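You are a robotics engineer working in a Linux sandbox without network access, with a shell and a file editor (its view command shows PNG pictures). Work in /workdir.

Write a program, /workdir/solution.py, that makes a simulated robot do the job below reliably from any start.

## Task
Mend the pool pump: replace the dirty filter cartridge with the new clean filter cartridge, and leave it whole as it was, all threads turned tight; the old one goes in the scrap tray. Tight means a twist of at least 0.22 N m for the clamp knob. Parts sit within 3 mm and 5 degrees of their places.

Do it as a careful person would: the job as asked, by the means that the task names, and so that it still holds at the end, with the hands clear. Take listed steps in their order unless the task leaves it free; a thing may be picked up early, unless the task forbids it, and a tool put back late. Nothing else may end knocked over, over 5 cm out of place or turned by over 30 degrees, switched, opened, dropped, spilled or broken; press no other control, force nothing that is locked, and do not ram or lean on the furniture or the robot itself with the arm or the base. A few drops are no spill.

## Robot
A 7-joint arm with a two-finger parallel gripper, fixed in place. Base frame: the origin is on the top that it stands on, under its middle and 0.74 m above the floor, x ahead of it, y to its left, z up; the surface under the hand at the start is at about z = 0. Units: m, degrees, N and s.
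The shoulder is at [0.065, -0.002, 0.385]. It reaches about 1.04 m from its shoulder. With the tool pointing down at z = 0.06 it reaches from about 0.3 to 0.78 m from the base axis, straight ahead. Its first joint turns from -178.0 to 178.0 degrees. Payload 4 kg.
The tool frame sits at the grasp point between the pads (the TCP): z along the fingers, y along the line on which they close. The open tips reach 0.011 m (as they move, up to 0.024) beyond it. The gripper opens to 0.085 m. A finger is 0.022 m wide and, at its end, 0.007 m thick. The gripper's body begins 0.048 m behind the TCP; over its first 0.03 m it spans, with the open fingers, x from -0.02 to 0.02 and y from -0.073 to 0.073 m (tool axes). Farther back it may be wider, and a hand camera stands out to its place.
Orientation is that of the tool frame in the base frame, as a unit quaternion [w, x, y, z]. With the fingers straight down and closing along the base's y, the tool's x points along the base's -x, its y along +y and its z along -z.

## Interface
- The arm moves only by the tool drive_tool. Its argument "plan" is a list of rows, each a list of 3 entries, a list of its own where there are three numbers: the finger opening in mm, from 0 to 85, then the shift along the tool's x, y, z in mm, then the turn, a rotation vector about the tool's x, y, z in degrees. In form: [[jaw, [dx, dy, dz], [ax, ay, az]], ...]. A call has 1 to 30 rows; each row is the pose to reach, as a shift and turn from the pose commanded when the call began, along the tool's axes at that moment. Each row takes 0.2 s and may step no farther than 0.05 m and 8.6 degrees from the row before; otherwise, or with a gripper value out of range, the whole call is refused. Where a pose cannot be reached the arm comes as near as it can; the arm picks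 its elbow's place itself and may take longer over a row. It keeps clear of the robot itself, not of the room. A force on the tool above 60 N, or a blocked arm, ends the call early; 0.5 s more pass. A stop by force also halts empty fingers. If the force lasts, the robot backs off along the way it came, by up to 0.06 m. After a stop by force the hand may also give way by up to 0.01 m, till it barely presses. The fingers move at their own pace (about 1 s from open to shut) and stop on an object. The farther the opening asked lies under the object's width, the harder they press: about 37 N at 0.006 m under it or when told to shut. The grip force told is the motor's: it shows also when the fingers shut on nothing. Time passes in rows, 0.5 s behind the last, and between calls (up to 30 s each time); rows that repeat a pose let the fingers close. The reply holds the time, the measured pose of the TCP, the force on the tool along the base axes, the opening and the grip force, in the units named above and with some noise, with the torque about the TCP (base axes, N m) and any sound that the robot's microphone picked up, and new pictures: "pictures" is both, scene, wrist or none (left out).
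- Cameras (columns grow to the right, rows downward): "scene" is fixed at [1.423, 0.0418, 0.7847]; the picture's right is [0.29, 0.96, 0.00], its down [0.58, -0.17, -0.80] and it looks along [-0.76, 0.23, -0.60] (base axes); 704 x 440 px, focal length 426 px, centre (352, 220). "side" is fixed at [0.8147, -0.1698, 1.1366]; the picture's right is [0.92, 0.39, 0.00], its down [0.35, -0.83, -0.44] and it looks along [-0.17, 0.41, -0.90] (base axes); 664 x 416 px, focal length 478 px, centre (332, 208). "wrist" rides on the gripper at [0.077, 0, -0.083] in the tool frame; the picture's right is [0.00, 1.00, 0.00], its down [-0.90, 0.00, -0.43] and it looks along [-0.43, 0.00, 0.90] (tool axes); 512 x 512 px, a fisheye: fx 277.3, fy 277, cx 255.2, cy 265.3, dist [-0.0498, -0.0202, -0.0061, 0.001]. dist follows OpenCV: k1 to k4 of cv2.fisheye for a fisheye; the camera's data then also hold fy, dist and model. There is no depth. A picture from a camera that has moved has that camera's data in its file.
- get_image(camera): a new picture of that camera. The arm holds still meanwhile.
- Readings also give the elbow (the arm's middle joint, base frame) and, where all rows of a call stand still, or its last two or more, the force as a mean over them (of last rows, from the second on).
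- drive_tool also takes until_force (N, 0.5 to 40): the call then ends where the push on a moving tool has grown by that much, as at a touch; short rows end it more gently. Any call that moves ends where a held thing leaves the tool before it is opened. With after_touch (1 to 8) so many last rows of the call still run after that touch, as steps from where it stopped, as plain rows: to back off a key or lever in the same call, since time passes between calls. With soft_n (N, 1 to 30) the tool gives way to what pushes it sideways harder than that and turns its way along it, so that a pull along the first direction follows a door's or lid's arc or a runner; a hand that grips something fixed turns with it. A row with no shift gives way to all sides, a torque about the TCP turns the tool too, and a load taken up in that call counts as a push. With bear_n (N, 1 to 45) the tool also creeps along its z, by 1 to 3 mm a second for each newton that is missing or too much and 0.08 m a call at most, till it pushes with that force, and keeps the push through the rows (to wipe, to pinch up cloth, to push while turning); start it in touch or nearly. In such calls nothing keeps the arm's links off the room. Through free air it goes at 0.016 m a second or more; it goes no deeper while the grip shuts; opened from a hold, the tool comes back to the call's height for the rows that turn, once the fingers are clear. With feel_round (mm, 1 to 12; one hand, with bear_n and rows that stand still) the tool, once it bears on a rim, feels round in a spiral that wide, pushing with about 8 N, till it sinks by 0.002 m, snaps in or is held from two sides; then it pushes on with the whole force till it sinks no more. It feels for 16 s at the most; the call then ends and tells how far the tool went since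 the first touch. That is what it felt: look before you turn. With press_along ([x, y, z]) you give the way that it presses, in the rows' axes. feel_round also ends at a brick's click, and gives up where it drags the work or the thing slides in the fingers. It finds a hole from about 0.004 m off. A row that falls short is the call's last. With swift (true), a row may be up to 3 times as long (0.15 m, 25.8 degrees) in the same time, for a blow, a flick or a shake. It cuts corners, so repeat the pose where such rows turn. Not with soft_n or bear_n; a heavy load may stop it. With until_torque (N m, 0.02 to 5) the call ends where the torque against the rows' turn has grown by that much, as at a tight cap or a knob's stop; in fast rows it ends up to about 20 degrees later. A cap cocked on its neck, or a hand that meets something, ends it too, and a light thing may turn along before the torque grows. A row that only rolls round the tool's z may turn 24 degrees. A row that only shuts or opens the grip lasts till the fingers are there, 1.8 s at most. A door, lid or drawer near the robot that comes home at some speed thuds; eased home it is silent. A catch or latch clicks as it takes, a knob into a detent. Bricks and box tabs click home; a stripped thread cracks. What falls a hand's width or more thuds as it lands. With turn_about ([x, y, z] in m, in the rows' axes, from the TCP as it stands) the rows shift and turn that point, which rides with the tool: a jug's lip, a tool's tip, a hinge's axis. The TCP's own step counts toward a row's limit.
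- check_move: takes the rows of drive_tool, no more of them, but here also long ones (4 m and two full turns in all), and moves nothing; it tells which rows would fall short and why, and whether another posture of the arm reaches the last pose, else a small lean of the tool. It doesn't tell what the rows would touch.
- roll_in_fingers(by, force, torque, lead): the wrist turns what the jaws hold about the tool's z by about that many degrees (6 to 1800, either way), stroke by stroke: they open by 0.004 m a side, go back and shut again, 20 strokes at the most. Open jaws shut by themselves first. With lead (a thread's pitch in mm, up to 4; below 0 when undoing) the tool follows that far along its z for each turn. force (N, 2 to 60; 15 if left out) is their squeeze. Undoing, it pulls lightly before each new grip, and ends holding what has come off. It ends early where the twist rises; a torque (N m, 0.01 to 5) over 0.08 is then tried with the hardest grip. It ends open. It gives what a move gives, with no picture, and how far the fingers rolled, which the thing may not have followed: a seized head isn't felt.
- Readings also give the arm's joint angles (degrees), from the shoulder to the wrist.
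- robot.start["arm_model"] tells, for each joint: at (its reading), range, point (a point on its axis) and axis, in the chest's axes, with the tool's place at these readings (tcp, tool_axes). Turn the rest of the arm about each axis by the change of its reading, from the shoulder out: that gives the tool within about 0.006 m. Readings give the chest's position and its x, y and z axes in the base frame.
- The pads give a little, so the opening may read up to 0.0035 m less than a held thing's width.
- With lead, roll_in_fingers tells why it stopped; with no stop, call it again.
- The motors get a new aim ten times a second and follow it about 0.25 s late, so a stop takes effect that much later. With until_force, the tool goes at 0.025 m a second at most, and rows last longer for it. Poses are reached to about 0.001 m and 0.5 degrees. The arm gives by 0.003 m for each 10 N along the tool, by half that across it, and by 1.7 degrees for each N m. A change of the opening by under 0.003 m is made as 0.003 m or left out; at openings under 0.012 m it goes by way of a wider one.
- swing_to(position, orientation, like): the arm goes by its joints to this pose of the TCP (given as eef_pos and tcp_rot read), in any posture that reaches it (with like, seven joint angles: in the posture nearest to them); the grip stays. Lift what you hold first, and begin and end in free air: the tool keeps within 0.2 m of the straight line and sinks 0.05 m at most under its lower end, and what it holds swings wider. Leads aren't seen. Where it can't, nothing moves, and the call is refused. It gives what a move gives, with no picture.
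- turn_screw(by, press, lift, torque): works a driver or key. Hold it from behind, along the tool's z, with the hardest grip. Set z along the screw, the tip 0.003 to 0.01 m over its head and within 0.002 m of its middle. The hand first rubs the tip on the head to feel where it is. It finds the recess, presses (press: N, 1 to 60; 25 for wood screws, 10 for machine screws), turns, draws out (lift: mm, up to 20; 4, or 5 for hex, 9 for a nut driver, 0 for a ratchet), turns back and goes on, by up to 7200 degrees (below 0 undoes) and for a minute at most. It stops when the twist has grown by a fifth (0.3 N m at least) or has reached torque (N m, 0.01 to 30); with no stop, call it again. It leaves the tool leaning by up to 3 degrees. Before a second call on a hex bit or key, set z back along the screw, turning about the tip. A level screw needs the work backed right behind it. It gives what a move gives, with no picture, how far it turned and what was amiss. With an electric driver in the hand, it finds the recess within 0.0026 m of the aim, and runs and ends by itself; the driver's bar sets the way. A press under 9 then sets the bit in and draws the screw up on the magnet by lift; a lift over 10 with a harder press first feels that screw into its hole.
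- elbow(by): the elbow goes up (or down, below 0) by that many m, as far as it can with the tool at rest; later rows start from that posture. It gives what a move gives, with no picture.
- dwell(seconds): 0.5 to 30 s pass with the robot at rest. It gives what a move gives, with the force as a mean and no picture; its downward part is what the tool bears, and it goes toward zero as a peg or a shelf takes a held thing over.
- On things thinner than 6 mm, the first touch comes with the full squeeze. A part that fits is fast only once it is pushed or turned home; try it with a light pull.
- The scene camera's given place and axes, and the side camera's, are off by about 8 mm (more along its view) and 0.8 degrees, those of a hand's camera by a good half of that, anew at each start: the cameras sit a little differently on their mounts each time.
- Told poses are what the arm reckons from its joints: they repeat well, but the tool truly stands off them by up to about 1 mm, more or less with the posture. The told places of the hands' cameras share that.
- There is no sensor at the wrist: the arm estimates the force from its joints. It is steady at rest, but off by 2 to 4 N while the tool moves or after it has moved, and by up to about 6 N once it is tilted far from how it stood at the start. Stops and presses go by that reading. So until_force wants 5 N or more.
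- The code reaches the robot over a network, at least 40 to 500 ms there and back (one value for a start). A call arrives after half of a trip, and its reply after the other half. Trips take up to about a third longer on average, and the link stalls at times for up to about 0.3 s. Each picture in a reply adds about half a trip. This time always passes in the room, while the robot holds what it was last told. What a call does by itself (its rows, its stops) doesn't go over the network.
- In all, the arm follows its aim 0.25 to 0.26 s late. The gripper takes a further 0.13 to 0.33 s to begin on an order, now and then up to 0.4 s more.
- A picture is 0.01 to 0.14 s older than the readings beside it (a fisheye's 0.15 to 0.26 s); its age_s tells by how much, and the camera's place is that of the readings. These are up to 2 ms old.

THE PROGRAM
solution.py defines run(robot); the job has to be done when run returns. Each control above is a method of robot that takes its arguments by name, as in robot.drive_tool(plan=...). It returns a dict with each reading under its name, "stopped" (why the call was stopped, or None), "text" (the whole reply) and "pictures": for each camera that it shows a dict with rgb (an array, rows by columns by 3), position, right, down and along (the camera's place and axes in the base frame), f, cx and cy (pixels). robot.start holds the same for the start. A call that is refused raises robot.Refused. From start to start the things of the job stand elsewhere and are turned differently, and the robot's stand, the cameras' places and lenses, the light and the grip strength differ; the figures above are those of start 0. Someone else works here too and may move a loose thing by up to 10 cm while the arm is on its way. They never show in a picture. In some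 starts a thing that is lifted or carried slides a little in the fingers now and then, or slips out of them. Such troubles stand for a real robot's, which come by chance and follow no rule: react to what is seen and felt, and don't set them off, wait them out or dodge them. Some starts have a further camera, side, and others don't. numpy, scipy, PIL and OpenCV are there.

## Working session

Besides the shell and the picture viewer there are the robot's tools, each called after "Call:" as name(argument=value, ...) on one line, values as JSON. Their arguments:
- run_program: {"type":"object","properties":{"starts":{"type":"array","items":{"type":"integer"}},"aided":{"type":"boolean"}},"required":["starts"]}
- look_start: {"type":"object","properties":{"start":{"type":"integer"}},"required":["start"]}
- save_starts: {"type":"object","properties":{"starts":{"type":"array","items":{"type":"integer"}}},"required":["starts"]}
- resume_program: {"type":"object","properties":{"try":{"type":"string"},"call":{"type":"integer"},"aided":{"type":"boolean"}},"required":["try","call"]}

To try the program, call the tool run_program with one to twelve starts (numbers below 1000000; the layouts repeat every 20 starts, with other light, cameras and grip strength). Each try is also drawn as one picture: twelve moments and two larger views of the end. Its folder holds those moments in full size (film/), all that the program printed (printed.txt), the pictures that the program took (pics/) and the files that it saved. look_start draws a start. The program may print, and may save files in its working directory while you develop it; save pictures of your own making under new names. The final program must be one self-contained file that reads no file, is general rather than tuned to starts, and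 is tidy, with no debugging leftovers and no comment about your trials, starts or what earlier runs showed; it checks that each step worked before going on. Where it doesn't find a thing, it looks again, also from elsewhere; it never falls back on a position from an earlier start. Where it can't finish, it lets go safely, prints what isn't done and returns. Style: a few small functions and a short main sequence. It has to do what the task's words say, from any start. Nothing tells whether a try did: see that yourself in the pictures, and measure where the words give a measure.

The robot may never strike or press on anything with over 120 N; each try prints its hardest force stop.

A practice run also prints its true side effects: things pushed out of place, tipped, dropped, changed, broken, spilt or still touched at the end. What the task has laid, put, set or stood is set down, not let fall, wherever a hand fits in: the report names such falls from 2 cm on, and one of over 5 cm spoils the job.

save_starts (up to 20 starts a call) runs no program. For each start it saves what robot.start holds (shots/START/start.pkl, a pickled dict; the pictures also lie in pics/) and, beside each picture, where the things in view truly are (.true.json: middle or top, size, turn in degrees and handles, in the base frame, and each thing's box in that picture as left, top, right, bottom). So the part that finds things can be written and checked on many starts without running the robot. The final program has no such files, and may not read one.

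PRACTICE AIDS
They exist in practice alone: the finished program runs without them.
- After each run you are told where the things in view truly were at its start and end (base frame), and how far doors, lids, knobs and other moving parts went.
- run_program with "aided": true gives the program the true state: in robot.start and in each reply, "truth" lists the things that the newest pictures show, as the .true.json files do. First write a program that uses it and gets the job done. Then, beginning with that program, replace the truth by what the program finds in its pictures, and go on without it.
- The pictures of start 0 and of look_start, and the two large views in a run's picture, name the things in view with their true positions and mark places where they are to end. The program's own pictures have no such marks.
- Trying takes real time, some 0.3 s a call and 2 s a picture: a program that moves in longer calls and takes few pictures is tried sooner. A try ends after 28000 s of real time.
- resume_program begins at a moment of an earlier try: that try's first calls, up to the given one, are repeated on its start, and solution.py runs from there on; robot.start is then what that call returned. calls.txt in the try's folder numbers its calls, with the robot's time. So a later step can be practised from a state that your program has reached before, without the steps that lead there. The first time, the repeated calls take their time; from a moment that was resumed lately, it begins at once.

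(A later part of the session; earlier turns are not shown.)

```bash
cd /workdir; cut -c1-600 runs/006_start7/printed.txt | head -14
```

```text
turned t 330.5 p [0.6223, 0.1281, 0.2497] F [1.2, -2.1, -0.5] M [0.25, 0.29, 0.04] w 0.0848 0.1 J [-6.0, 49.6, -39.5, 70.1, 31.1, 70.3, 146.5] stop None
turned t 338.0 p [0.623, 0.1284, 0.2502] F [1.6, -1.6, 0.3] M [0.16, 0.22, -0.06] w 0.0848 0.1 J [14.5, 43.8, 3.6, 70.4, -2.8, 66.1, -10.9] stop None
{'stopped': None, 'text': 'would fall short: row 1 (row 1: joint 4 at its end (1 is at the shoulder); short by 0.042 m and 0.0 degrees; no clear posture reaches the last pose from here; it does with the tool turned by [-15.0, 0.0, 0.0] degrees about the base axes)', 'would fall short': 'row 1 (row 1: joint 4 at its end (1 is at the shoulder); short by 0.042 m and 0.0 degrees; no clear posture reaches the last pose from here; it does with the tool turned by [-15.0, 0.0, 0.0] degrees about the base axes)', 'truth': [{'name': 'clean filter cartridge', 'centre': [0.622, 0.128, 0.048], 'size': [0.0
grip t 342.9 p [0.6229, 0.1283, 0.1002] F [0.4, -3.2, 0.3] M [0.37, -0.04, -0.18] w 0.0531 30.2 J [14.3, 55.6, 3.0, 77.1, -3.4, 47.6, -10.3] stop None
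clean  2 0 err [1.2 0.6 0.4] end [  2.9   0.3 130.3] [1.4, -1.4, 0.1] ([0.501, 0.275, 0.078], -99.0, 1)
clean  3 0 err [-0.3  0.4  0.4] end [  3.1  -0.1 130.3] [1.1, -1.3, 1.7] ([0.502, 0.275, 0.078], -100.0, 1)
clean  0 3 err [0.7 0.2 0.2] end [  0.7   3.4 144.2] [1.3, -2.7, 0.4] ([0.499, 0.278, 0.092], -100.0, 1)
clean  4.5 0 err [-1.3 -0.2  0.3] end [  3.5  -0.3 130.3] [0.1, -1.6, 1.0] ([0.502, 0.275, 0.078], -100.0, 1)
clean  0 6 err [0.9 0.3 0. ] end [  0.6   6.2 144.2] [0.3, -2.4, 0.7] ([0.498, 0.281, 0.092], -100.0, 2)
clean  0 0 err [-0.1  0.4  0.4] end [ -0.1   0.2 129.7] [0.0, -0.9, 1.2] ([0.499, 0.275, 0.078], -100.0, 0)
filter 0 0 err [ 0.1  0.2 -0.1] end [  1.1   0.5 159.1] [0.8, -2.2, 0.0] ([0.501, 0.275, 0.102], 0.0, 0)
filter 1.5 0 err [-1.  -0.1 -0.2] end [  1.   -0.5 159. ] [1.3, -1.3, 1.4] ([0.501, 0.274, 0.102], 1.0, 0)
filter 0 1.5 err [-0.4  0.2 -0.2] end [ -0.1   1.2 158.9] [0.4, -4.3, -0.6] ([0.5, 0.276, 0.102], 0.0, 0)
filter 2.5 0 err [-0.2 -0.3 -0.4] end [  2.6  -0.3 199.2] [-0.5, -2.8, 0.8] ([0.502, 0.275, 0.143], 0.0, 0)
```

```bash
cd /workdir; cat > dev/m1.py <<'E'
import numpy as np, cv2, pickle
from scipy.spatial.transform import Rotation as Rot
np.set_printoptions(precision=4,suppress=True,linewidth=200)
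BASE=np.array([.06,0.]); UP=np.array([0,0,1.]); TRAVEL=.305
def heading(p): return np.degrees(np.arctan2(p[1]-BASE[1],p[0]-BASE[0]))
def radius(p): return np.hypot(p[0]-BASE[0],p[1]-BASE[1])
def at(xy,z): return np.array([xy[0],xy[1],z])
def orientation(az,tilt): return Rot.from_euler('ZYX',[az,-tilt,180],degrees=True).as_matrix()
def lean_for(xy):
    r=radius(xy); return np.degrees(np.arcsin((r-np.clip(r,.265,.68))/.31))
class Hand:
    def __init__(s,robot):
        s.robot=robot; s.jaw=85.; s.log=[]; s.note(robot.start); s.sync()
        t=np.degrees(np.arctan2(s.R[1,0],s.R[0,0]))-heading(s.p); j=robot.start['joint angles'][6]
        s.turn=j+(t-j+180)%360-180; s.tilt=0.
    def note(s,o):
        s.o=o; s.p=np.array(o['eef_pos'],float); s.R=Rot.from_quat(np.roll(o['tcp_rot'],-1)).as_matrix(); s.width=o['grip_width']
        for l in o['text'].split('\n'):
            if 'sound' in l or 'heard' in l: print('   SOUND',o['time'],l)
    def sync(s): s.aim,s.aimR=s.p.copy(),s.R.copy()
    def drive(s,poses,**kw):
        for i in range(0,len(poses),30):
            part=poses[i:i+30]
            plan=[[s.jaw,(s.aimR.T@(p-s.aim)*1000).tolist(),Rot.from_matrix(s.aimR.T@R).as_rotvec(degrees=True).tolist()] for p,R in part]
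            s.note(s.robot.drive_tool(plan=plan,**kw)); st=s.o['stopped']
            if st:
                if "row's line" in st and 'until_force' in kw:
                    d=part[-1][0]-s.aim; s.aim=s.aim+d*(d@(s.p-s.aim))/(d@d)
                else: s.sync(); print('   STOP',s.o['time'],st)
                return st
            s.aim,s.aimR=part[-1]
    def path(s,p,turn,tilt,step):
        a=np.array([radius(s.aim),heading(s.aim),s.aim[2],s.turn,s.tilt]); b=np.array([radius(p),heading(p),p[2],turn,tilt])
        d=np.abs(b-a); n=int(max(np.linalg.norm([d[0],np.radians(d[1])*max(a[0],b[0]),d[2]])/step,np.hypot(d[1]+d[3],d[4])/7.5))+1
        s.turn,s.tilt=turn,tilt
        return [(at(BASE+r*np.array([np.cos(np.radians(h)),np.sin(np.radians(h))]),z),orientation(h+t,l)) for r,h,z,t,l in np.linspace(a,b,n+1)[1:]]
    def go(s,p,turn=None,tilt=None,step=.04,**kw):
        st=s.drive(s.path(p,s.turn if turn is None else turn,s.tilt if tilt is None else tilt,step),**kw)
        if not st and np.linalg.norm(s.p-p)>.004: print('   SHORT',p,s.p,s.o['joint angles'])
        return st
    def roll(s,turn,rate=23.5,**kw):
        n=int(abs(turn-s.turn)/rate)+1; h=heading(s.aim)
        poses=[(s.aim,s.aimR@Rot.from_euler('z',s.turn-t,degrees=True).as_matrix()) for t in np.linspace(s.turn,turn,n+1)[1:]]
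        st=s.drive(poses,**kw); s.turn=turn
        if st:
            t=np.degrees(np.arctan2(s.R[1,0],s.R[0,0]))-h; j=s.o['joint angles'][6]; s.turn=j+(t-j+180)%360-180
        return st
    def grip(s,mm):
        s.jaw=float(mm); s.drive([(s.aim,s.aimR)]); return s.width
    def snap(s,tag,name=None):
        o=s.robot.get_image(camera='wrist'); T={t['name']:t for t in o['truth']}
        s.log.append(dict(tag=tag,pic=o['pictures']['wrist'],p=s.p.copy(),R=s.R.copy(),aim=s.aim.copy(),truth=T,w=s.width,t=s.o['time']))
        t=T.get(name)
        if name: print(tag,'t',s.o['time'],'w',s.width,'turn',round(s.turn),'rel',t and ((np.array(t['centre'])-s.p)*1e3).round(1),t and (t['centre'],t['yaw'],t['tilt']))
        return t
KNOB=('clamp knob',.024,.046,0.); DOME=('filter dome',.115,.038,.001); OLD=('dirty filter cartridge',.095,.054,.003); NEW=('clean filter cartridge',.095,.054,.001)
def travel(h,xy,z,tilt=0.,turn=0.):
    if h.aim[2]<TRAVEL-.01: h.go(at(h.aim,TRAVEL),step=.03)
    h.go(at(xy,TRAVEL),turn,tilt,step=.035)
    if abs(z-TRAVEL)>.001: h.go(at(xy,z),step=.03)
def pick(h,part,xy,z0,tilt=None,tag=''):
    name,H,W,dz=part
    for k in range(4):
        travel(h,xy,z0+H+.06,lean_for(xy) if tilt is None else tilt); h.grip(85)
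        t=h.snap(tag+'hover',name)
        if np.linalg.norm(np.array(t['centre'][:2])-xy)<.004: break
        xy=np.array(t['centre'][:2])
    h.go(at(t['centre'],z0+H+dz),step=.015); h.snap(tag+'at',name)
    h.grip(W*1000-15); h.snap(tag+'grip',name)
def lift(h,part,tag):
    z=h.aim[2]
    h.go(h.aim+.03*UP,step=.008); h.snap(tag+'l1',part[0])
    h.go(at(h.aim,TRAVEL),step=.02); h.snap(tag+'l2',part[0])
def put(h,part,xy,z0,tag,opening=80):
    name,H,W,dz=part
    travel(h,xy,z0+H+dz+.025,h.tilt); h.snap(tag+'low',name)
    h.go(at(xy,z0+H+dz-.008),step=.004,until_force=6); h.snap(tag+'touch',name); h.grip(opening); h.go(h.aim+.05*UP,step=.02); h.snap(tag+'left',name)
def insert(h,part,xy,z0,above,tag):
    name,H,W,dz=part
    off=orientation(heading(xy),h.tilt)@[.077,0,-.083]
    travel(h,xy-off[:2]*.8,TRAVEL,h.tilt); h.snap(tag+'look',name)
    h.go(at(xy,TRAVEL)); t=h.snap(tag+'over',name)
    e=np.array(t['centre'][:2])-h.p[:2]
    h.go(at(xy-e,z0+H+dz+above),step=.02); print('   err',(h.p-h.aim)*1e3); h.snap(tag+'near',name)
    h.go(at(h.aim,z0+H+dz-.006),step=.004,until_force=6); t=h.snap(tag+'touch',name)
    if t['foot_top_z'][0]>z0+.002:
        print('   FEEL',h.drive([(h.aim,h.aimR)]*3,bear_n=8,feel_round=4,press_along=(h.aimR.T@-UP).tolist())); h.snap(tag+'felt',name)
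def job(h,robot):
    T={t['name']:t for t in robot.start['truth']}
    K=np.array(T['clamp knob']['centre'][:2]); tray=np.array(T['scrap dish']['top'][:2]); C=np.array(T[NEW[0]]['centre'][:2])
    yaw=np.radians(T['filter dome']['yaw']); ex=np.array([np.cos(yaw),np.sin(yaw)]); ey=np.array([-ex[1],ex[0]])
    spots=[K+a*ex+b*ey for a,b in [(-.1,.15),(-.1,-.15),(.03,.15),(.03,-.16),(-.2,-.17),(-.2,.17)]]
    spots=[q for q in spots if .3<radius(q)<.66 and np.linalg.norm(q-C)>.13]
    spots.sort(key=lambda q:-min(np.linalg.norm(q-C),.2)); print('spots',spots, 'grip')
    h.go(at(h.aim,max(h.aim[2],.38))); h.roll(0.)
    u=(K-BASE)/radius(K)
    h.go(at(K-.06*u,.40),0.,0.); h.snap('survey')
    for turn,z,off in [(0,.30,.077),(-110,.225,.077),(0,.225,.077),(110,.225,.077),(0,.225,0.)]:
        R=orientation(heading(K)+turn,0); h.go(at(K-off*R[:2,0],z),turn); h.snap('cal')
    h.grip(66); h.roll(-140.); h.go(at(K,.184),step=.015)
    for i in range(8):
        h.grip(30); h.roll(140.)
        t=h.snap('undo',KNOB[0]) if i in (0,6) else None
        if i==0:
            print('gripforce',h.o['gripper_force'])
            z=h.aim[2]; st=h.go(h.aim+.008*UP,step=.001,until_force=5); print('pull',st and st[:30],h.p[2]-z,h.o['ft_force']); h.snap('pull',KNOB[0]); h.go(at(K,z))
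        if i==7: break
        h.grip(60); h.roll(-140.); h.go(at(K,.184+min(.0075,(i+1)*.00097)))
    st=h.go(h.aim+.012*UP,step=.002,until_force=5); print('off',st)
    t=h.snap('koff',KNOB[0]); K=np.array(h.log[-1]['truth']['filter dome']['centre'][:2])
    h.go(at(h.aim,.23),step=.02); h.roll(0.); h.snap('kup',KNOB[0])
    put(h,KNOB,spots[0],0,'K1',66)
    pick(h,DOME,K,.045,0.,'D1'); lift(h,DOME,'D1'); put(h,DOME,spots[1],0,'D1',66)
    pick(h,OLD,K,.03,lean_for(tray),'O'); lift(h,OLD,'O'); put(h,OLD,tray,.004,'O')
    pick(h,NEW,C,0,None,'N'); lift(h,NEW,'N'); insert(h,NEW,K,.03,.03,'N'); h.grip(80); h.go(h.aim+.08*UP,step=.02); h.snap('Nleft',NEW[0])
    pick(h,DOME,spots[1],0,None,'D2'); lift(h,DOME,'D2'); insert(h,DOME,K,.045,.05,'D2'); h.grip(66); h.go(h.aim+.06*UP,step=.02); h.snap('D2left',DOME[0])
    pick(h,KNOB,spots[0],0,None,'K2'); lift(h,KNOB,'K2'); insert(h,KNOB,K,.1675,.012,'K2')
    h.go(h.aim-.001*UP); h.roll(-140.); z=h.aim[2]
    for i in range(10):
        h.grip(60); h.roll(140.); h.go(at(K,max(.184,.1915-(i+1)*.00097)),tilt=0.); h.grip(30)
        st=h.roll(-140.,until_torque=.3); print('stroke',i,h.turn,h.o['moment'],h.o['ft_force'])
        if st or i in (0,5): t=h.snap('do',KNOB[0])
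        if st and t['foot_top_z'][0]<.1605: break
    for k in range(3):
        h.grip(60); h.roll(40.); h.go(at(K,.184),tilt=0.); h.grip(30); m=h.o['moment'][2]
        st=h.roll(-20.,rate=3,until_torque=.4); print('final',h.turn,m,h.o['moment'],h.o['ft_force']); h.snap('fin',KNOB[0])
    h.grip(66); h.go(at(K,.28)); h.snap('end',KNOB[0])
def run(robot):
    h=Hand(robot)
    try: job(h,robot)
    except Exception as e:
        import traceback; print(traceback.format_exc())
    pickle.dump(h.log,open('log.pkl','wb'))
    print('\n'*1+'.'*3000)
E
sed -i '$d' dev/m1.py; cp dev/m1.py solution.py; python3 -c "
import sys; sys.path.insert(0,'dev')
from m1 import *
print(orientation(0,20),orientation(90,0))"
```

```text
[[ 0.9397 -0.      0.342 ]
 [ 0.     -1.     -0.    ]
 [ 0.342   0.     -0.9397]] [[ 0.  1.  0.]
 [ 1. -0. -0.]
 [ 0.  0. -1.]]
```

Call:
run_program(starts=[0,2,6,10,13,18], aided=true)

```text
start 0: the program ran to its end; ended at 407 s after 250 calls; force stops 0; side effects: none; picture: runs/007_start0/film.png
truly, at the start (base frame, m): clean filter cartridge middle [0.834, 0.209, 0.048], turned -107.0 degrees; filter dome middle [0.5, 0.275, 0.103], turned 0.0 degrees; clamp knob middle [0.5, 0.275, 0.172], turned 0.0 degrees; dirty filter cartridge middle [0.5, 0.275, 0.078], turned 0.0 degrees; scrap dish top [0.24, 0.275, 0.004], turned 0.0 degrees
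truly, at the end (base frame, m): clean filter cartridge middle [0.5, 0.276, 0.078], turned -90.0 degrees; filter dome middle [0.5, 0.275, 0.103], turned 0.0 degrees; clamp knob middle [0.5, 0.275, 0.172], turned -79.0 degrees; dirty filter cartridge middle [0.239, 0.275, 0.052], turned 24.0 degrees; scrap dish top [0.24, 0.275, 0.004], turned 0.0 degrees; pool pump middle [0.553, 0.275, 0.086], turned 0.0 degrees; scrap tray middle [0.24, 0.275, 0.018], turned 0.0 degrees
 t 260.3 w 0.0852 turn 0 rel [ -0.3   1.5 -71.9] ([0.4, 0.427, 0.012], -40.0, 0)
K2at t 262.2 w 0.0852 turn 0 rel [ -0.2  -0.6 -11.8] ([0.4, 0.427, 0.012], -40.0, 0)
K2grip t 264.3 w 0.0456 turn 0 rel [ -0.3  -0.6 -12. ] ([0.4, 0.427, 0.012], -40.0, 0)
K2l1 t 266.0 w 0.0456 turn 0 rel [ -0.5  -0.4 -11.8] ([0.399, 0.427, 0.042], -40.0, 0)
K2l2 t 269.5 w 0.0456 turn 0 rel [ -0.2   0.2 -12. ] ([0.4, 0.428, 0.293], -40.0, 0)
K2look t 271.6 w 0.0456 turn 0 rel [ -0.3   0.5 -12.2] ([0.447, 0.243, 0.293], -59.0, 0)
K2over t 272.9 w 0.0456 turn 0 rel [  0.1   0.6 -11.8] ([0.5, 0.276, 0.293], -59.0, 0)
   err [-0.1  0.5 -0.1]
K2near t 275.0 w 0.0456 turn 0 rel [ -0.8   0.1 -12.4] ([0.499, 0.275, 0.191], -59.0, 0)
K2touch t 277.0 w 0.0456 turn 0 rel [ -0.4  -0.1 -11.6] ([0.5, 0.275, 0.18], -59.0, 0)
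stroke 0 -140.0 [-0.17, 0.05, 0.12] [-2.6, -2.6, -1.0]
do t 293.9 w 0.0444 turn -140 rel [ -0.2  -0.2 -12. ] ([0.5, 0.275, 0.178], -120.0, 0)
stroke 1 -140.0 [-0.1, 0.04, 0.14] [-0.8, -3.7, -1.8]
stroke 2 -140.0 [-0.08, 0.19, 0.01] [-1.1, -3.8, -0.8]
stroke 3 -140.0 [-0.07, 0.11, -0.05] [-1.1, -4.0, -1.3]
stroke 4 -140.0 [0.05, 0.13, -0.06] [0.2, -3.0, -0.5]
stroke 5 -140.0 [-0.06, -0.08, 0.08] [-1.4, -3.0, -1.8]
do t 360.9 w 0.0452 turn -140 rel [  0.1  -0.1 -11.6] ([0.5, 0.275, 0.173], -83.0, 0)
stroke 6 -140.0 [-0.43, -0.17, 0.03] [-2.2, 1.5, -0.3]
   STOP 383.7 stopped in row 3: the torque grew by the amount asked; the commanded pose is now the measured one
stroke 7 85.06507932663294 [-0.25, 0.07, 0.0] [0.3, -0.8, -1.6]
do t 383.7 w 0.0452 turn 85 rel [  0.    0.3 -12.1] ([0.5, 0.275, 0.172], -57.0, 0)
   STOP 391.6 stopped in row 7: the torque grew by the amount asked; the commanded pose is now the measured one
final 23.687796541594537 -0.06 [0.49, 0.17, -0.03] [-0.8, 0.0, -0.3]
fin t 391.6 w 0.0448 turn 24 rel [ -0.3  -0.4 -11.2] ([0.5, 0.275, 0.172], -74.0, 0)
   STOP 397.6 stopped in row 3: the torque grew by the amount asked; the commanded pose is now the measured one
final 35.81969500592885 -0.2 [0.14, 0.31, -0.35] [1.0, 1.2, -2.4]
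fin t 397.6 w 0.0452 turn 36 rel [  0.1   0.1 -12. ] ([0.5, 0.275, 0.172], -78.0, 0)
   STOP 403.5 stopped in row 3: the torque grew by the amount asked; the commanded pose is now the measured one
final 38.77677768598289 -0.13 [-0.33, -0.26, -0.04] [-1.7, 0.2, -0.6]
fin t 403.5 w 0.0456 turn 39 rel [  0.   0. -12.] ([0.5, 0.275, 0.172], -79.0, 0)
end t 406.5 w 0.0664 turn 39 rel [   0.2    0.3 -108.8] ([0.5, 0.275, 0.172], -79.0, 0)

start 2: the program ran to its end; ended at 377 s after 250 calls; force stops 0; side effects: none; picture: runs/007_start2/film.png
truly, at the start (base frame, m): clean filter cartridge middle [0.51, -0.364, 0.048], turned 171.0 degrees; filter dome middle [0.477, -0.088, 0.103], turned -45.0 degrees; clamp knob middle [0.477, -0.088, 0.172], turned -45.0 degrees; dirty filter cartridge middle [0.477, -0.088, 0.078], turned -45.0 degrees; scrap dish top [0.293, 0.096, 0.004], turned -45.0 degrees
truly, at the end (base frame, m): clean filter cartridge middle [0.477, -0.087, 0.078], turned -163.0 degrees; filter dome middle [0.621, -0.067, 0.058], turned -37.0 degrees; clamp knob middle [0.477, -0.088, 0.172], turned -105.0 degrees; dirty filter cartridge middle [0.294, 0.097, 0.052], turned -11.0 degrees; scrap dish top [0.293, 0.096, 0.004], turned -45.0 degrees; pool pump middle [0.515, -0.126, 0.086], turned -45.0 degrees; scrap tray middle [0.293, 0.096, 0.018], turned -45.0 degrees; leaflet middle [0.852, -0.03, 0.133], turned -42.0 degrees
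[0.513, 0.09, 0.012], -82.0, 0)
K2at t 243.0 w 0.0851 turn 0 rel [ -0.6  -0.1 -12.2] ([0.513, 0.09, 0.012], -82.0, 0)
K2grip t 244.9 w 0.0456 turn 0 rel [ -0.9  -0.1 -12. ] ([0.513, 0.09, 0.012], -82.0, 0)
K2l1 t 246.4 w 0.0456 turn 0 rel [ -1.   -0.2 -12.4] ([0.513, 0.09, 0.042], -82.0, 0)
K2l2 t 249.6 w 0.0456 turn 0 rel [ -0.9   0.2 -12.3] ([0.512, 0.09, 0.293], -82.0, 0)
K2look t 251.7 w 0.0456 turn 0 rel [ -1.1   0.7 -11.9] ([0.415, -0.075, 0.293], -105.0, 0)
K2over t 252.8 w 0.0456 turn 0 rel [ -0.2   0.7 -12. ] ([0.477, -0.088, 0.292], -105.0, 0)
   err [-0.2 -0.1  0.2]
K2near t 254.6 w 0.0456 turn 0 rel [ -1.    0.8 -11.7] ([0.476, -0.088, 0.192], -105.0, 0)
K2touch t 256.3 w 0.0456 turn 0 rel [ -0.5   0.7 -11.6] ([0.477, -0.088, 0.18], -105.0, 0)
stroke 0 -140.0 [0.01, -0.33, -0.09] [-3.9, -3.7, -1.0]
do t 271.3 w 0.0445 turn -140 rel [  0.5   0.9 -11.9] ([0.477, -0.088, 0.178], -166.0, 0)
stroke 1 -140.0 [-0.14, -0.34, 0.04] [-4.3, -3.0, -1.6]
stroke 2 -140.0 [-0.11, -0.24, -0.12] [-1.4, -2.3, -0.2]
stroke 3 -140.0 [-0.18, -0.27, 0.03] [-2.7, -3.5, -0.3]
stroke 4 -140.0 [0.02, -0.15, -0.07] [-0.3, -4.8, 0.2]
stroke 5 -140.0 [-0.36, -0.08, -0.1] [0.1, 0.9, -3.1]
do t 333.1 w 0.0451 turn -140 rel [  0.3   0.5 -11.7] ([0.477, -0.088, 0.173], -127.0, 0)
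stroke 6 -140.0 [-0.26, -0.27, -0.14] [-0.3, -0.2, -1.1]
   STOP 357.4 stopped in row 4: the torque grew by the amount asked; the commanded pose is now the measured one
stroke 7 78.24783437084835 [-0.24, -0.01, -0.25] [0.0, 0.6, -0.3]
do t 357.4 w 0.044 turn 78 rel [ -0.6  -0.3 -11.7] ([0.477, -0.088, 0.172], -97.0, 0)
   STOP 363.7 stopped in row 4: the torque grew by the amount asked; the commanded pose is now the measured one
final 32.64915248051591 0.0 [-0.2, -0.19, 0.17] [-1.4, 0.6, -2.5]
fin t 363.7 w 0.0451 turn 33 rel [  0.6   0.3 -11.7] ([0.477, -0.088, 0.172], -106.0, 0)
   STOP 369.1 stopped in row 2: the torque grew by the amount asked; the commanded pose is now the measured one
final 39.57206716819326 -0.05 [-0.14, -0.29, -0.08] [-1.0, 0.7, -2.3]
fin t 369.1 w 0.0445 turn 40 rel [ -0.3   0.  -11.6] ([0.477, -0.088, 0.172], -105.0, 0)
   STOP 374.2 stopped in row 2: the torque grew by the amount asked; the commanded pose is now the measured one
final 39.21092581127192 -0.13 [-0.15, 0.01, -0.07] [0.0, 0.6, -3.1]
fin t 374.2 w 0.0445 turn 39 rel [  0.    0.1 -12.6] ([0.477, -0.088, 0.172], -105.0, 0)
end t 376.8 w 0.0664 turn 39 rel [   0.4    0.1 -108.3] ([0.477, -0.088, 0.172], -105.0, 0)

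start 6: the program ran to its end; ended at 445 s after 251 calls; force stops 0; side effects: none; picture: runs/007_start6/film.png
truly, at the start (base frame, m): clean filter cartridge middle [0.309, 0.206, 0.048], turned -172.0 degrees; filter dome middle [0.275, 0.5, 0.103], turned -90.0 degrees; clamp knob middle [0.275, 0.5, 0.172], turned -90.0 degrees; dirty filter cartridge middle [0.275, 0.5, 0.078], turned -90.0 degrees; scrap dish top [0.275, 0.76, 0.004], turned -90.0 degrees; leaflet middle [0.522, 0.145, 0.133], turned -87.0 degrees
truly, at the end (base frame, m): clean filter cartridge middle [0.349, 0.243, 0.048], turned -176.0 degrees; filter dome middle [0.449, 0.465, 0.058], turned -89.0 degrees; clamp knob middle [0.275, 0.5, 0.172], turned -150.0 degrees; dirty filter cartridge middle [0.274, 0.76, 0.052], turned -83.0 degrees; scrap dish top [0.275, 0.76, 0.004], turned -90.0 degrees; pool pump middle [0.275, 0.447, 0.086], turned -90.0 degrees; scrap tray middle [0.275, 0.76, 0.018], turned -90.0 degrees
rn 0 rel [  0.1   1.7 -71.6] ([0.125, 0.602, 0.012], -133.0, 0)
K2at t 289.4 w 0.0846 turn 0 rel [ -0.3  -0.4 -11.7] ([0.125, 0.602, 0.012], -133.0, 0)
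K2grip t 291.7 w 0.0452 turn 0 rel [  0.    0.  -11.6] ([0.125, 0.602, 0.012], -133.0, 0)
K2l1 t 293.6 w 0.0452 turn 0 rel [ -0.1   0.2 -11.6] ([0.125, 0.602, 0.042], -133.0, 1)
K2l2 t 297.2 w 0.0452 turn 0 rel [  0.1   0.5 -11.9] ([0.125, 0.603, 0.293], -133.0, 1)
K2look t 299.7 w 0.0452 turn 0 rel [  0.5   0.8 -11.1] ([0.251, 0.444, 0.294], -150.0, 0)
K2over t 301.3 w 0.0452 turn 0 rel [ -0.9   1.  -11.2] ([0.275, 0.501, 0.293], -150.0, 0)
   err [ 0.1 -0.2 -0.2]
K2near t 303.5 w 0.0452 turn 0 rel [  0.    1.2 -11.3] ([0.276, 0.5, 0.192], -150.0, 0)
K2touch t 305.7 w 0.0452 turn 0 rel [ -0.4   0.7 -10.9] ([0.275, 0.5, 0.18], -150.0, 0)
stroke 0 -140.0 [0.28, -0.19, 0.03] [0.0, -5.9, -1.0]
do t 324.8 w 0.0441 turn -140 rel [ -0.4   1.2 -11.7] ([0.275, 0.5, 0.178], 150.0, 0)
stroke 1 -140.0 [-0.16, -0.1, -0.07] [1.3, -3.8, -0.5]
stroke 2 -140.0 [0.32, -0.19, 0.02] [0.2, -7.9, 1.2]
stroke 3 -140.0 [0.08, 0.12, -0.01] [2.1, -3.6, 0.1]
stroke 4 -140.0 [0.1, -0.27, 0.01] [-1.2, -5.9, 0.0]
stroke 5 -140.0 [-0.05, -0.36, -0.11] [-0.8, -5.0, -0.5]
do t 395.1 w 0.0449 turn -140 rel [  0.    1.2 -10.8] ([0.275, 0.5, 0.173], -174.0, 0)
stroke 6 -140.0 [0.34, -0.32, -0.01] [-0.3, -7.5, -0.2]
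   STOP 421.2 stopped in row 4: the torque grew by the amount asked; the commanded pose is now the measured one
stroke 7 79.1885396371382 [0.09, -0.49, -0.22] [-2.7, 0.2, 0.5]
do t 421.2 w 0.0445 turn 79 rel [  0.7  -0.7 -11.1] ([0.275, 0.5, 0.172], -141.0, 0)
   STOP 428.7 stopped in row 6: the torque grew by the amount asked; the commanded pose is now the measured one
final 30.23852314795664 -0.03 [0.24, -0.36, -0.2] [-2.1, -1.1, 1.6]
fin t 428.7 w 0.0452 turn 30 rel [  0.1  -0.2 -11.7] ([0.275, 0.5, 0.172], -150.0, 0)
   STOP 435.1 stopped in row 3: the torque grew by the amount asked; the commanded pose is now the measured one
final 38.7944175387492 -0.01 [-0.03, -0.11, -0.13] [-0.7, 1.7, 0.4]
fin t 435.1 w 0.0441 turn 39 rel [  0.2  -0.5 -12.3] ([0.275, 0.5, 0.172], -149.0, 0)
   STOP 441.4 stopped in row 3: the torque grew by the amount asked; the commanded pose is now the measured one
final 38.2213906217973 0.01 [0.22, -0.39, -0.06] [-2.4, -1.5, -0.6]
fin t 441.4 w 0.0441 turn 38 rel [  0.    0.6 -12.6] ([0.275, 0.5, 0.172], -150.0, 0)
end t 444.3 w 0.0663 turn 38 rel [  -0.2    0.5 -108.9] ([0.275, 0.5, 0.172], -150.0, 0)

start 10: the program ran to its end; ended at 435 s after 251 calls; force stops 0; side effects: none; picture: runs/007_start10/film.png
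truly, at the start (base frame, m): clean filter cartridge middle [0.49, 0.669, 0.048], turned -72.0 degrees; filter dome middle [0.23, 0.477, 0.103], turned 45.0 degrees; clamp knob middle [0.23, 0.477, 0.172], turned 45.0 degrees; dirty filter cartridge middle [0.23, 0.477, 0.078], turned 45.0 degrees; scrap dish top [0.046, 0.293, 0.004], turned 45.0 degrees; pool pump middle [0.268, 0.515, 0.086], turned 45.0 degrees; scrap tray middle [0.046, 0.293, 0.018], turned 45.0 degrees
truly, at the end (base frame, m): clean filter cartridge middle [0.23, 0.477, 0.078], turned -59.0 degrees; filter dome middle [0.23, 0.478, 0.103], turned 48.0 degrees; clamp knob middle [0.23, 0.477, 0.172], turned -34.0 degrees; dirty filter cartridge middle [0.046, 0.293, 0.052], turned 72.0 degrees; scrap dish top [0.046, 0.293, 0.004], turned 45.0 degrees; pool pump middle [0.268, 0.515, 0.086], turned 45.0 degrees; scrap tray middle [0.046, 0.293, 0.018], turned 45.0 degrees; leaflet middle [0.252, 0.852, 0.133], turned 35.0 degrees
 0.4   0.  -12.2] ([0.053, 0.512, 0.012], 12.0, 0)
K2l1 t 281.7 w 0.0448 turn 0 rel [  0.5   0.1 -12.1] ([0.054, 0.512, 0.042], 12.0, 0)
K2l2 t 285.4 w 0.0448 turn 0 rel [  0.2   0.5 -12.5] ([0.053, 0.512, 0.293], 12.0, 0)
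K2look t 287.7 w 0.0448 turn 0 rel [  0.5   0.4 -12.1] ([0.21, 0.419, 0.293], -9.0, 0)
K2over t 289.4 w 0.0448 turn 0 rel [ -0.1  -0.3 -12.2] ([0.23, 0.477, 0.292], -9.0, 0)
   err [ 0.3 -0.  -0.2]
K2near t 291.8 w 0.0448 turn 0 rel [  0.6  -0.3 -12.3] ([0.231, 0.477, 0.191], -9.0, 0)
K2touch t 294.0 w 0.0448 turn 0 rel [  0.3   0.  -11.5] ([0.23, 0.477, 0.18], -9.0, 0)
stroke 0 -140.0 [0.1, 0.3, 0.13] [0.2, 2.3, 2.0]
do t 313.8 w 0.0455 turn -140 rel [  0.3  -0.8 -12.2] ([0.23, 0.477, 0.178], -68.0, 0)
stroke 1 -140.0 [0.0, 0.11, 0.09] [-1.7, 2.2, -1.8]
stroke 2 -140.0 [-0.01, -0.17, -0.22] [-0.6, -0.6, 0.6]
stroke 3 -140.0 [-0.28, -0.03, 0.17] [-0.7, 4.1, -2.9]
stroke 4 -140.0 [-0.15, -0.04, 0.09] [0.7, -0.6, 0.2]
stroke 5 -140.0 [-0.2, -0.15, 0.03] [-0.2, 0.8, 0.5]
do t 383.5 w 0.0444 turn -140 rel [  0.   -0.3 -11.3] ([0.23, 0.477, 0.173], -28.0, 0)
   STOP 397.6 stopped in row 8: the torque grew by the amount asked; the commanded pose is now the measured one
stroke 6 -32.82585566256796 [-0.31, 0.22, -0.17] [-1.3, 0.0, -1.3]
do t 397.6 w 0.0455 turn -33 rel [  0.8   0.5 -10.9] ([0.23, 0.477, 0.173], 160.0, 0)
   STOP 409.2 stopped in row 9: the torque grew by the amount asked; the commanded pose is now the measured one
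stroke 7 -44.72995939654243 [-0.9, -0.04, -0.11] [0.0, 4.1, 0.1]
do t 409.2 w 0.0444 turn -45 rel [  0.   0. -11.] ([0.23, 0.477, 0.172], -22.0, 0)
   STOP 418.4 stopped in row 6: the torque grew by the amount asked; the commanded pose is now the measured one
final 26.510314916507724 0.27 [-0.46, 0.41, 0.31] [-1.0, 1.9, 0.1]
fin t 418.4 w 0.0444 turn 27 rel [  0.1   0.1 -12.2] ([0.23, 0.477, 0.172], -36.0, 0)
   STOP 424.7 stopped in row 2: the torque grew by the amount asked; the commanded pose is now the measured one
final 38.74031610376477 0.49 [-0.22, 0.27, -0.45] [1.5, 2.3, 0.2]
fin t 424.7 w 0.0451 turn 39 rel [  0.    0.2 -12.5] ([0.23, 0.477, 0.172], -35.0, 0)
   STOP 431.2 stopped in row 3: the torque grew by the amount asked; the commanded pose is now the measured one
final 38.58061022584732 -0.39 [0.32, -0.48, -0.09] [-2.9, -0.4, -0.4]
fin t 431.2 w 0.0451 turn 39 rel [  0.    0.2 -12. ] ([0.23, 0.477, 0.172], -34.0, 0)
end t 434.3 w 0.0659 turn 39 rel [   0.3    0.4 -108.4] ([0.23, 0.477, 0.172], -34.0, 0)

start 13: the program ran to its end; ended at 402 s after 250 calls; force stops 0; side effects: none; picture: runs/007_start13/film.png
truly, at the start (base frame, m): clean filter cartridge middle [0.283, 0.154, 0.048], turned -146.0 degrees; filter dome middle [0.275, 0.5, 0.103], turned -90.0 degrees; clamp knob middle [0.275, 0.5, 0.172], turned -90.0 degrees; dirty filter cartridge middle [0.275, 0.5, 0.078], turned -90.0 degrees; scrap dish top [0.275, 0.76, 0.004], turned -90.0 degrees; leaflet middle [0.526, 0.225, 0.133], turned -87.0 degrees
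truly, at the end (base frame, m): clean filter cartridge middle [0.273, 0.5, 0.078], turned -114.0 degrees; filter dome middle [0.274, 0.501, 0.103], turned -90.0 degrees; clamp knob middle [0.273, 0.501, 0.172], turned 179.0 degrees; dirty filter cartridge middle [0.275, 0.761, 0.052], turned -83.0 degrees; scrap dish top [0.275, 0.76, 0.004], turned -90.0 degrees; pool pump middle [0.274, 0.447, 0.086], turned -89.0 degrees; scrap tray middle [0.275, 0.76, 0.018], turned -90.0 degrees; leaflet middle [0.528, 0.22, 0.133], turned -87.0 degrees
 t 252.6 w 0.0853 turn 0 rel [  0.1   0.7 -71.9] ([0.125, 0.6, 0.012], -133.0, 0)
K2at t 254.2 w 0.0853 turn 0 rel [ -0.2   0.1 -12.2] ([0.125, 0.6, 0.012], -133.0, 0)
K2grip t 256.1 w 0.0454 turn 0 rel [ -0.1   0.2 -12.6] ([0.125, 0.6, 0.012], -133.0, 0)
K2l1 t 257.8 w 0.0454 turn 0 rel [  0.    0.8 -12.9] ([0.125, 0.6, 0.041], -133.0, 0)
K2l2 t 261.2 w 0.0454 turn 0 rel [  0.    0.8 -12.1] ([0.125, 0.6, 0.293], -133.0, 0)
K2look t 263.3 w 0.0454 turn 0 rel [  0.5   0.3 -12. ] ([0.251, 0.443, 0.293], -150.0, 0)
K2over t 264.5 w 0.0454 turn 0 rel [  0.9   0.  -12.5] ([0.276, 0.5, 0.292], -150.0, 0)
   err [-0.2 -0.7  0.1]
K2near t 266.4 w 0.0454 turn 0 rel [  0.1   0.7 -12.6] ([0.274, 0.5, 0.191], -150.0, 0)
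K2touch t 268.3 w 0.0454 turn 0 rel [  0.4   0.3 -11.9] ([0.275, 0.5, 0.18], -150.0, 0)
stroke 0 -140.0 [-0.01, -0.08, -0.14] [1.4, 1.2, -1.6]
do t 286.0 w 0.0443 turn -140 rel [  0.2   0.6 -11.1] ([0.275, 0.5, 0.178], 150.0, 0)
stroke 1 -140.0 [0.13, 0.16, -0.18] [3.3, 0.9, 0.0]
stroke 2 -140.0 [-0.03, 0.03, -0.1] [2.4, 0.8, -1.9]
stroke 3 -140.0 [-0.04, 0.21, -0.08] [3.3, 1.2, -2.9]
stroke 4 -140.0 [0.02, 0.1, -0.07] [-1.0, 3.5, 0.1]
stroke 5 -140.0 [-0.08, 0.11, -0.13] [-0.9, 3.2, 0.5]
do t 357.3 w 0.0454 turn -140 rel [  0.3  -0.4 -11.3] ([0.275, 0.5, 0.173], -170.0, 0)
stroke 6 -140.0 [-0.11, -0.06, -0.08] [-0.2, 2.0, -1.2]
   STOP 381.5 stopped in row 5: the torque grew by the amount asked; the commanded pose is now the measured one
stroke 7 58.497926238537104 [-0.47, 0.39, -0.32] [2.1, 2.6, 0.9]
do t 381.5 w 0.0454 turn 58 rel [  0.3  -0.1 -11.2] ([0.275, 0.5, 0.172], -171.0, 0)
   STOP 387.0 stopped in row 3: the torque grew by the amount asked; the commanded pose is now the measured one
final 38.1305501179647 0.03 [-0.16, 0.13, -0.25] [0.4, 0.2, 0.9]
fin t 387.0 w 0.0454 turn 38 rel [  0.3   0.3 -11.6] ([0.275, 0.5, 0.172], -173.0, 0)
   STOP 393.1 stopped in row 4: the torque grew by the amount asked; the commanded pose is now the measured one
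final 32.922934868202674 -0.19 [0.08, -0.51, 0.42] [-0.4, -0.7, 0.5]
fin t 393.1 w 0.0446 turn 33 rel [  0.5  -0.1 -11.9] ([0.275, 0.5, 0.172], 178.0, 0)
   STOP 398.5 stopped in row 2: the torque grew by the amount asked; the commanded pose is now the measured one
final 38.060523070249076 -0.38 [-0.66, 1.0, -0.47] [2.8, 2.3, 1.5]
fin t 398.5 w 0.0443 turn 38 rel [ -0.2  -0.4 -11.8] ([0.274, 0.5, 0.172], 178.0, 0)
end t 401.7 w 0.0659 turn 38 rel [  -2.6    1.4 -108. ] ([0.273, 0.501, 0.172], 179.0, 0)

start 18: the program ran to its end; ended at 429 s after 250 calls; force stops 0; side effects: none; picture: runs/007_start18/film.png
truly, at the start (base frame, m): clean filter cartridge middle [0.534, -0.461, 0.048], turned 149.0 degrees; filter dome middle [0.548, -0.159, 0.103], turned -45.0 degrees; clamp knob middle [0.548, -0.159, 0.172], turned -45.0 degrees; dirty filter cartridge middle [0.548, -0.159, 0.078], turned -45.0 degrees; scrap dish top [0.364, 0.025, 0.004], turned -45.0 degrees; pool pump middle [0.586, -0.197, 0.086], turned -45.0 degrees
truly, at the end (base frame, m): clean filter cartridge middle [0.549, -0.158, 0.078], turned 176.0 degrees; filter dome middle [0.549, -0.159, 0.103], turned -41.0 degrees; clamp knob middle [0.548, -0.159, 0.172], turned -134.0 degrees; dirty filter cartridge middle [0.364, 0.025, 0.052], turned -23.0 degrees; scrap dish top [0.364, 0.025, 0.004], turned -45.0 degrees; pool pump middle [0.586, -0.197, 0.086], turned -45.0 degrees; scrap tray middle [0.364, 0.025, 0.018], turned -45.0 degrees; leaflet middle [0.953, -0.171, 0.133], turned -49.0 degrees
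2   0.1 -72. ] ([0.583, 0.018, 0.012], -85.0, 0)
K2at t 279.7 w 0.0853 turn 0 rel [ -0.2   0.6 -12.3] ([0.583, 0.018, 0.012], -85.0, 0)
K2grip t 281.8 w 0.0455 turn 0 rel [  0.    0.4 -12.7] ([0.583, 0.018, 0.012], -85.0, 0)
K2l1 t 284.4 w 0.0455 turn 0 rel [  0.5  -0.1 -12.8] ([0.583, 0.018, 0.04], -85.0, 0)
K2l2 t 288.1 w 0.0455 turn 0 rel [  0.3  -0.9 -12.8] ([0.583, 0.017, 0.292], -85.0, 0)
K2look t 290.4 w 0.0455 turn 0 rel [  0.5  -0.1 -12.2] ([0.49, -0.14, 0.292], -105.0, 1)
K2over t 292.1 w 0.0455 turn 0 rel [  0.1  -0.1 -12.8] ([0.548, -0.159, 0.291], -105.0, 1)
   err [ 0.4 -0.3 -1.1]
K2near t 294.4 w 0.0455 turn 0 rel [  0.7   0.2 -12.4] ([0.549, -0.159, 0.19], -105.0, 1)
K2touch t 296.7 w 0.0455 turn 0 rel [  0.3  -0.1 -11.9] ([0.548, -0.159, 0.18], -105.0, 0)
stroke 0 -140.0 [0.02, 0.06, 0.05] [-0.6, -1.7, 1.2]
do t 313.5 w 0.0452 turn -140 rel [ -0.1   0.1 -11.3] ([0.548, -0.159, 0.178], -166.0, 0)
stroke 1 -140.0 [0.03, 0.01, 0.14] [-0.5, -3.3, 1.2]
stroke 2 -140.0 [-0.06, 0.05, 0.03] [-0.2, -1.3, 0.7]
stroke 3 -140.0 [-0.03, -0.03, 0.0] [-0.8, -1.4, 0.5]
stroke 4 -140.0 [0.11, -0.05, -0.11] [-0.2, -1.8, 1.2]
stroke 5 -140.0 [-0.08, 0.12, 0.03] [-0.2, -2.5, 1.6]
do t 379.5 w 0.0452 turn -140 rel [ -0.2  -0.4 -11.8] ([0.548, -0.159, 0.173], -124.0, 0)
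stroke 6 -140.0 [0.06, -0.16, -0.04] [-1.8, 1.6, 1.0]
   STOP 404.2 stopped in row 5: the torque grew by the amount asked; the commanded pose is now the measured one
stroke 7 55.496225229304514 [0.09, 0.6, -0.25] [-0.1, -0.4, 1.9]
do t 404.2 w 0.044 turn 55 rel [ -0.1  -0.1 -12.2] ([0.548, -0.159, 0.172], -128.0, 0)
   STOP 413.0 stopped in row 9: the torque grew by the amount asked; the commanded pose is now the measured one
final 18.848757089059774 -0.16 [0.02, 0.11, -0.76] [0.3, -0.1, 0.5]
fin t 413.0 w 0.044 turn 19 rel [  0.2  -0.3 -11.4] ([0.548, -0.159, 0.172], -134.0, 0)
   STOP 419.6 stopped in row 2: the torque grew by the amount asked; the commanded pose is now the measured one
final 40.05985067037432 0.16 [0.09, 0.01, -0.05] [0.2, 0.3, 0.2]
fin t 419.6 w 0.0452 turn 40 rel [  0.3  -0.1 -11.9] ([0.548, -0.159, 0.172], -134.0, 0)
   STOP 425.9 stopped in row 2: the torque grew by the amount asked; the commanded pose is now the measured one
final 39.497125612136614 -0.24 [-0.25, 0.08, -0.37] [1.1, -0.1, -0.2]
fin t 425.9 w 0.0452 turn 39 rel [  0.4  -0.1 -12.2] ([0.548, -0.159, 0.172], -134.0, 0)
end t 429.1 w 0.066 turn 39 rel [   0.     0.  -108.7] ([0.548, -0.159, 0.172], -134.0, 0)
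```

```bash
cd /workdir; ls runs
```

```text
002_start7
003_start7
004_start7
005_start7
006_start7
007_start0
007_start10
007_start13
007_start18
007_start2
007_start6
```

```bash
cd /workdir; for s in 2 6; do echo == $s; grep -E "^(D1|D2|N|O)(grip|l1|l2|look|over|near|low|touch|hover)|STOP|SOUND|SHORT|FEEL|grip|pull|off" runs/007_start$s/printed.txt | grep -v "torque grew" | grep -v ^K2 | cut -c1-170 | sed 's/turn 0 rel//'; done
```

```text
== 2
spots [array([0.5124, 0.0888]), array([ 0.6043, -0.0031]), array([0.4558, 0.1736]), array([ 0.3851, -0.2224])] grip
gripforce 39.8
pull stopped in row 5: the force on 0.0014000000000000123 [-1.0, 0.2, -2.1]
pull t 34.7 w 0.0445 turn 140 rel [ -0.2   0.4 -12.4] ([0.477, -0.088, 0.173], -125.0, 0)
off None
koff t 119.4 w 0.0456 turn 140 rel [ -0.1   0.9 -12.7] ([0.477, -0.087, 0.19], 35.0, 0)
D1hover t 139.4 w 0.0851  [   0.    -0.2 -116.9] ([0.477, -0.088, 0.103], -45.0, 0)
D1grip t 142.5 w 0.0372  [  0.    0.4 -57.4] ([0.477, -0.088, 0.103], -45.0, 0)
D1l1 t 144.0 w 0.0372  [  0.7   0.5 -57.7] ([0.478, -0.087, 0.133], -45.0, 0)
D1l2 t 145.8 w 0.0372  [  0.2   0.5 -58.2] ([0.477, -0.087, 0.247], -45.0, 0)
D1low t 149.2 w 0.0372  [ -0.7   0.5 -58.3] ([0.604, -0.003, 0.082], -34.0, 0)
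D1touch t 151.8 w 0.0372  [  0.    0.5 -57.7] ([0.605, -0.003, 0.058], -34.0, 0)
Ohover t 160.5 w 0.0851  [  -0.2    0.2 -106.4] ([0.477, -0.088, 0.078], -45.0, 0)
Ogrip t 163.6 w 0.054  [ -0.3   0.  -49.8] ([0.477, -0.088, 0.078], -45.0, 0)
Ol1 t 165.1 w 0.054  [ -0.1  -0.1 -50.6] ([0.477, -0.088, 0.107], -45.0, 0)
Ol2 t 167.3 w 0.054  [ -0.1   0.8 -50.2] ([0.477, -0.087, 0.255], -45.0, 0)
Olow t 171.5 w 0.054  [ -0.1   0.3 -49.9] ([0.293, 0.096, 0.077], -11.0, 0)
Otouch t 174.0 w 0.054  [  0.1   0.5 -49.5] ([0.294, 0.097, 0.052], -11.0, 0)
Nhover t 186.1 w 0.0848  [   0.7   -0.3 -106.7] ([0.51, -0.364, 0.048], 171.0, 0)
Ngrip t 189.8 w 0.054  [  1.2  -0.2 -48.3] ([0.511, -0.364, 0.048], 171.0, 0)
Nl1 t 191.2 w 0.054  [  0.9  -0.4 -48.5] ([0.511, -0.364, 0.078], 171.0, 0)
Nl2 t 193.7 w 0.054  [  1.1  -0.4 -48.7] ([0.511, -0.365, 0.256], 171.0, 0)
Nlook t 196.3 w 0.054  [  0.8  -0.4 -48.2] ([0.417, -0.075, 0.257], -162.0, 0)
Nover t 197.5 w 0.054  [  0.9   0.  -48.8] ([0.478, -0.088, 0.256], -162.0, 0)
Nnear t 199.8 w 0.054  [  0.1   0.3 -48.7] ([0.476, -0.088, 0.107], -162.0, 0)
Ntouch t 202.5 w 0.054  [  0.5   0.3 -48.2] ([0.477, -0.088, 0.078], -162.0, 0)
D2hover t 211.0 w 0.0848  [   1.2    0.2 -116.9] ([0.605, -0.003, 0.058], -33.0, 0)
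   SHORT [ 0.605 -0.003  0.116] [ 0.608  -0.0067  0.1236] [10.6, 50.9, 19.1, 85.5, -19.4, 46.2, 14.8]
D2grip t 218.2 w 0.0328  [ 15.6 -32.4 -48.9] ([0.622, -0.035, 0.07], -31.0, 24)
D2l1 t 219.6 w 0.0328  [ 15.9 -63.8 -88.1] ([0.621, -0.067, 0.058], -37.0, 0)
D2l2 t 221.9 w 0.0328  [  16.1  -63.8 -246.9] ([0.621, -0.067, 0.058], -37.0, 0)
D2look t 223.9 w 0.0328  [ 204.9    8.4 -247.3] ([0.621, -0.067, 0.058], -37.0, 0)
D2over t 225.0 w 0.0328  [ 144.2   21.6 -246.3] ([0.621, -0.067, 0.058], -37.0, 0)
D2near t 227.4 w 0.0328  [ 288.7   42.  -152.3] ([0.621, -0.067, 0.058], -37.0, 0)
D2touch t 231.1 w 0.0328  [288.   42.4 -96.6] ([0.621, -0.067, 0.058], -37.0, 0)
== 6
spots [array([0.125, 0.6  ]), array([0.425, 0.47 ]), array([0.115, 0.47 ])] grip
gripforce 26.6
pull stopped in row 6: the force on 0.001700000000000007 [-0.5, -3.9, 0.0]
pull t 41.1 w 0.0445 turn 140 rel [ -2.2  -1.  -12.7] ([0.275, 0.5, 0.173], -169.0, 0)
off stopped in row 4: the force on the tool changed by as much as was asked; the commanded pose now lies on the row's line, as far along as the tool got
koff t 136.9 w 0.0452 turn 140 rel [ -2.4  -1.3 -13.1] ([0.273, 0.5, 0.183], -10.0, 0)
D1hover t 160.6 w 0.085  [   0.7   -0.2 -116.8] ([0.275, 0.5, 0.103], -90.0, 0)
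D1grip t 164.7 w 0.0351  [ -0.6  -0.5 -58.1] ([0.274, 0.5, 0.103], -90.0, 0)
D1l1 t 166.6 w 0.0351  [ -0.6  -0.3 -58.2] ([0.274, 0.5, 0.133], -90.0, 0)
D1l2 t 168.8 w 0.0351  [ -0.5  -0.6 -58.8] ([0.274, 0.499, 0.246], -90.0, 0)
D1low t 172.8 w 0.0351  [ -1.3  -0.1 -59. ] ([0.423, 0.47, 0.082], -104.0, 0)
D1touch t 175.8 w 0.0351  [ -0.6   0.  -58.2] ([0.425, 0.47, 0.058], -104.0, 0)
Ohover t 187.6 w 0.085  [   0.1   -0.4 -106.8] ([0.275, 0.5, 0.078], -90.0, 0)
Ogrip t 191.5 w 0.0534  [  0.4  -0.3 -50.1] ([0.275, 0.5, 0.078], -90.0, 0)
Ol1 t 193.3 w 0.0534  [  0.3  -0.7 -50. ] ([0.275, 0.5, 0.108], -90.0, 0)
Ol2 t 196.1 w 0.0534  [ -0.4   0.5 -50.8] ([0.274, 0.501, 0.255], -90.0, 0)
Olow t 201.0 w 0.0534  [ -0.5  -0.4 -51.1] ([0.274, 0.76, 0.076], -82.0, 0)
Otouch t 204.0 w 0.0534  [ -0.3   0.1 -50.1] ([0.274, 0.762, 0.052], -83.0, 0)
Nhover t 217.5 w 0.0846  [   0.2    0.  -106.7] ([0.309, 0.206, 0.048], -172.0, 0)
Ngrip t 221.7 w 0.0386  [ 40.2  36.4 -47.6] ([0.349, 0.243, 0.048], -176.0, 0)
Nl1 t 223.5 w 0.0386  [ 40.4  36.1 -77.6] ([0.349, 0.243, 0.048], -176.0, 0)
Nl2 t 226.4 w 0.0386  [  40.5   37.2 -256.4] ([0.349, 0.243, 0.048], -176.0, 0)
Nlook t 229.3 w 0.0386  [  98.8 -200.8 -256.4] ([0.349, 0.243, 0.048], -176.0, 0)
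Nover t 230.8 w 0.0386  [  74.2 -257.5 -257.2] ([0.349, 0.243, 0.048], -176.0, 0)
   SHORT [0.2008 0.7575 0.156 ] [0.2207 0.7114 0.1818] [77.8, 80.3, 28.1, 2.3, -27.7, 97.3, 0.4]
Nnear t 235.2 w 0.0386  [ 128.3 -468.4 -133.8] ([0.349, 0.243, 0.048], -176.0, 0)
   SHORT [0.2008 0.7575 0.12  ] [0.2205 0.7114 0.1456] [80.3, 78.3, 27.6, 14.9, -26.9, 87.8, 3.7]
Ntouch t 238.2 w 0.0386  [ 128.5 -468.4  -97.6] ([0.349, 0.243, 0.048], -176.0, 0)
   SHORT [0.2008 0.7575 0.2   ] [0.2202 0.7089 0.2098] [77.9, 78.2, 35.1, 2.0, -34.7, 99.4, 0.5]
   SHORT [0.2008 0.7575 0.305 ] [0.2189 0.7059 0.2351] [78.0, 76.2, 41.4, 1.8, -41.0, 101.3, 0.4]
   SHORT [0.425 0.47  0.305] [0.4327 0.4099 0.2297] [72.5, 48.1, 48.0, 80.4, -37.9, 67.2, 30.4]
   SHORT [0.425 0.47  0.175] [0.4328 0.4143 0.1022] [69.9, 58.9, 42.0, 84.6, -46.5, 54.1, 36.4]
D2hover t 252.9 w 0.085  [ -9.2  57.5 -44.5] ([0.424, 0.471, 0.058], -105.0, 0)
   SHORT [0.424 0.471 0.116] [0.4363 0.4263 0.0758] [68.4, 60.9, 38.7, 84.3, -48.6, 49.7, 37.6]
D2grip t 260.9 w 0.0722  [18.6 35.  -6.5] ([0.455, 0.458, 0.058], -98.0, 0)
   STOP 262.8 stopped in row 3: the held thing left the tool; the commanded pose is now the measured one
D2l1 t 262.8 w 0.0698  [18.9 36.  -9.5] ([0.453, 0.456, 0.059], -98.0, 3)
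   STOP 264.6 stopped in row 2: the held thing left the tool; the commanded pose is now the measured one
D2l2 t 264.6 w 0.0335  [ 15.1  47.5 -29.9] ([0.449, 0.465, 0.058], -90.0, 0)
   STOP 266.0 stopped in row 3: the held thing left the tool; the commanded pose is now the measured one
D2look t 268.4 w 0.023  [ 198.7   21.4 -247.4] ([0.449, 0.465, 0.058], -89.0, 0)
D2over t 269.9 w 0.023  [ 174.1  -35.4 -246.5] ([0.449, 0.465, 0.058], -89.0, 0)
D2near t 273.2 w 0.023  [ 348.3  -70.6 -152.5] ([0.449, 0.465, 0.058], -89.0, 0)
D2touch t 277.2 w 0.023  [348.1 -70.9 -97. ] ([0.449, 0.465, 0.058], -89.0, 0)
```

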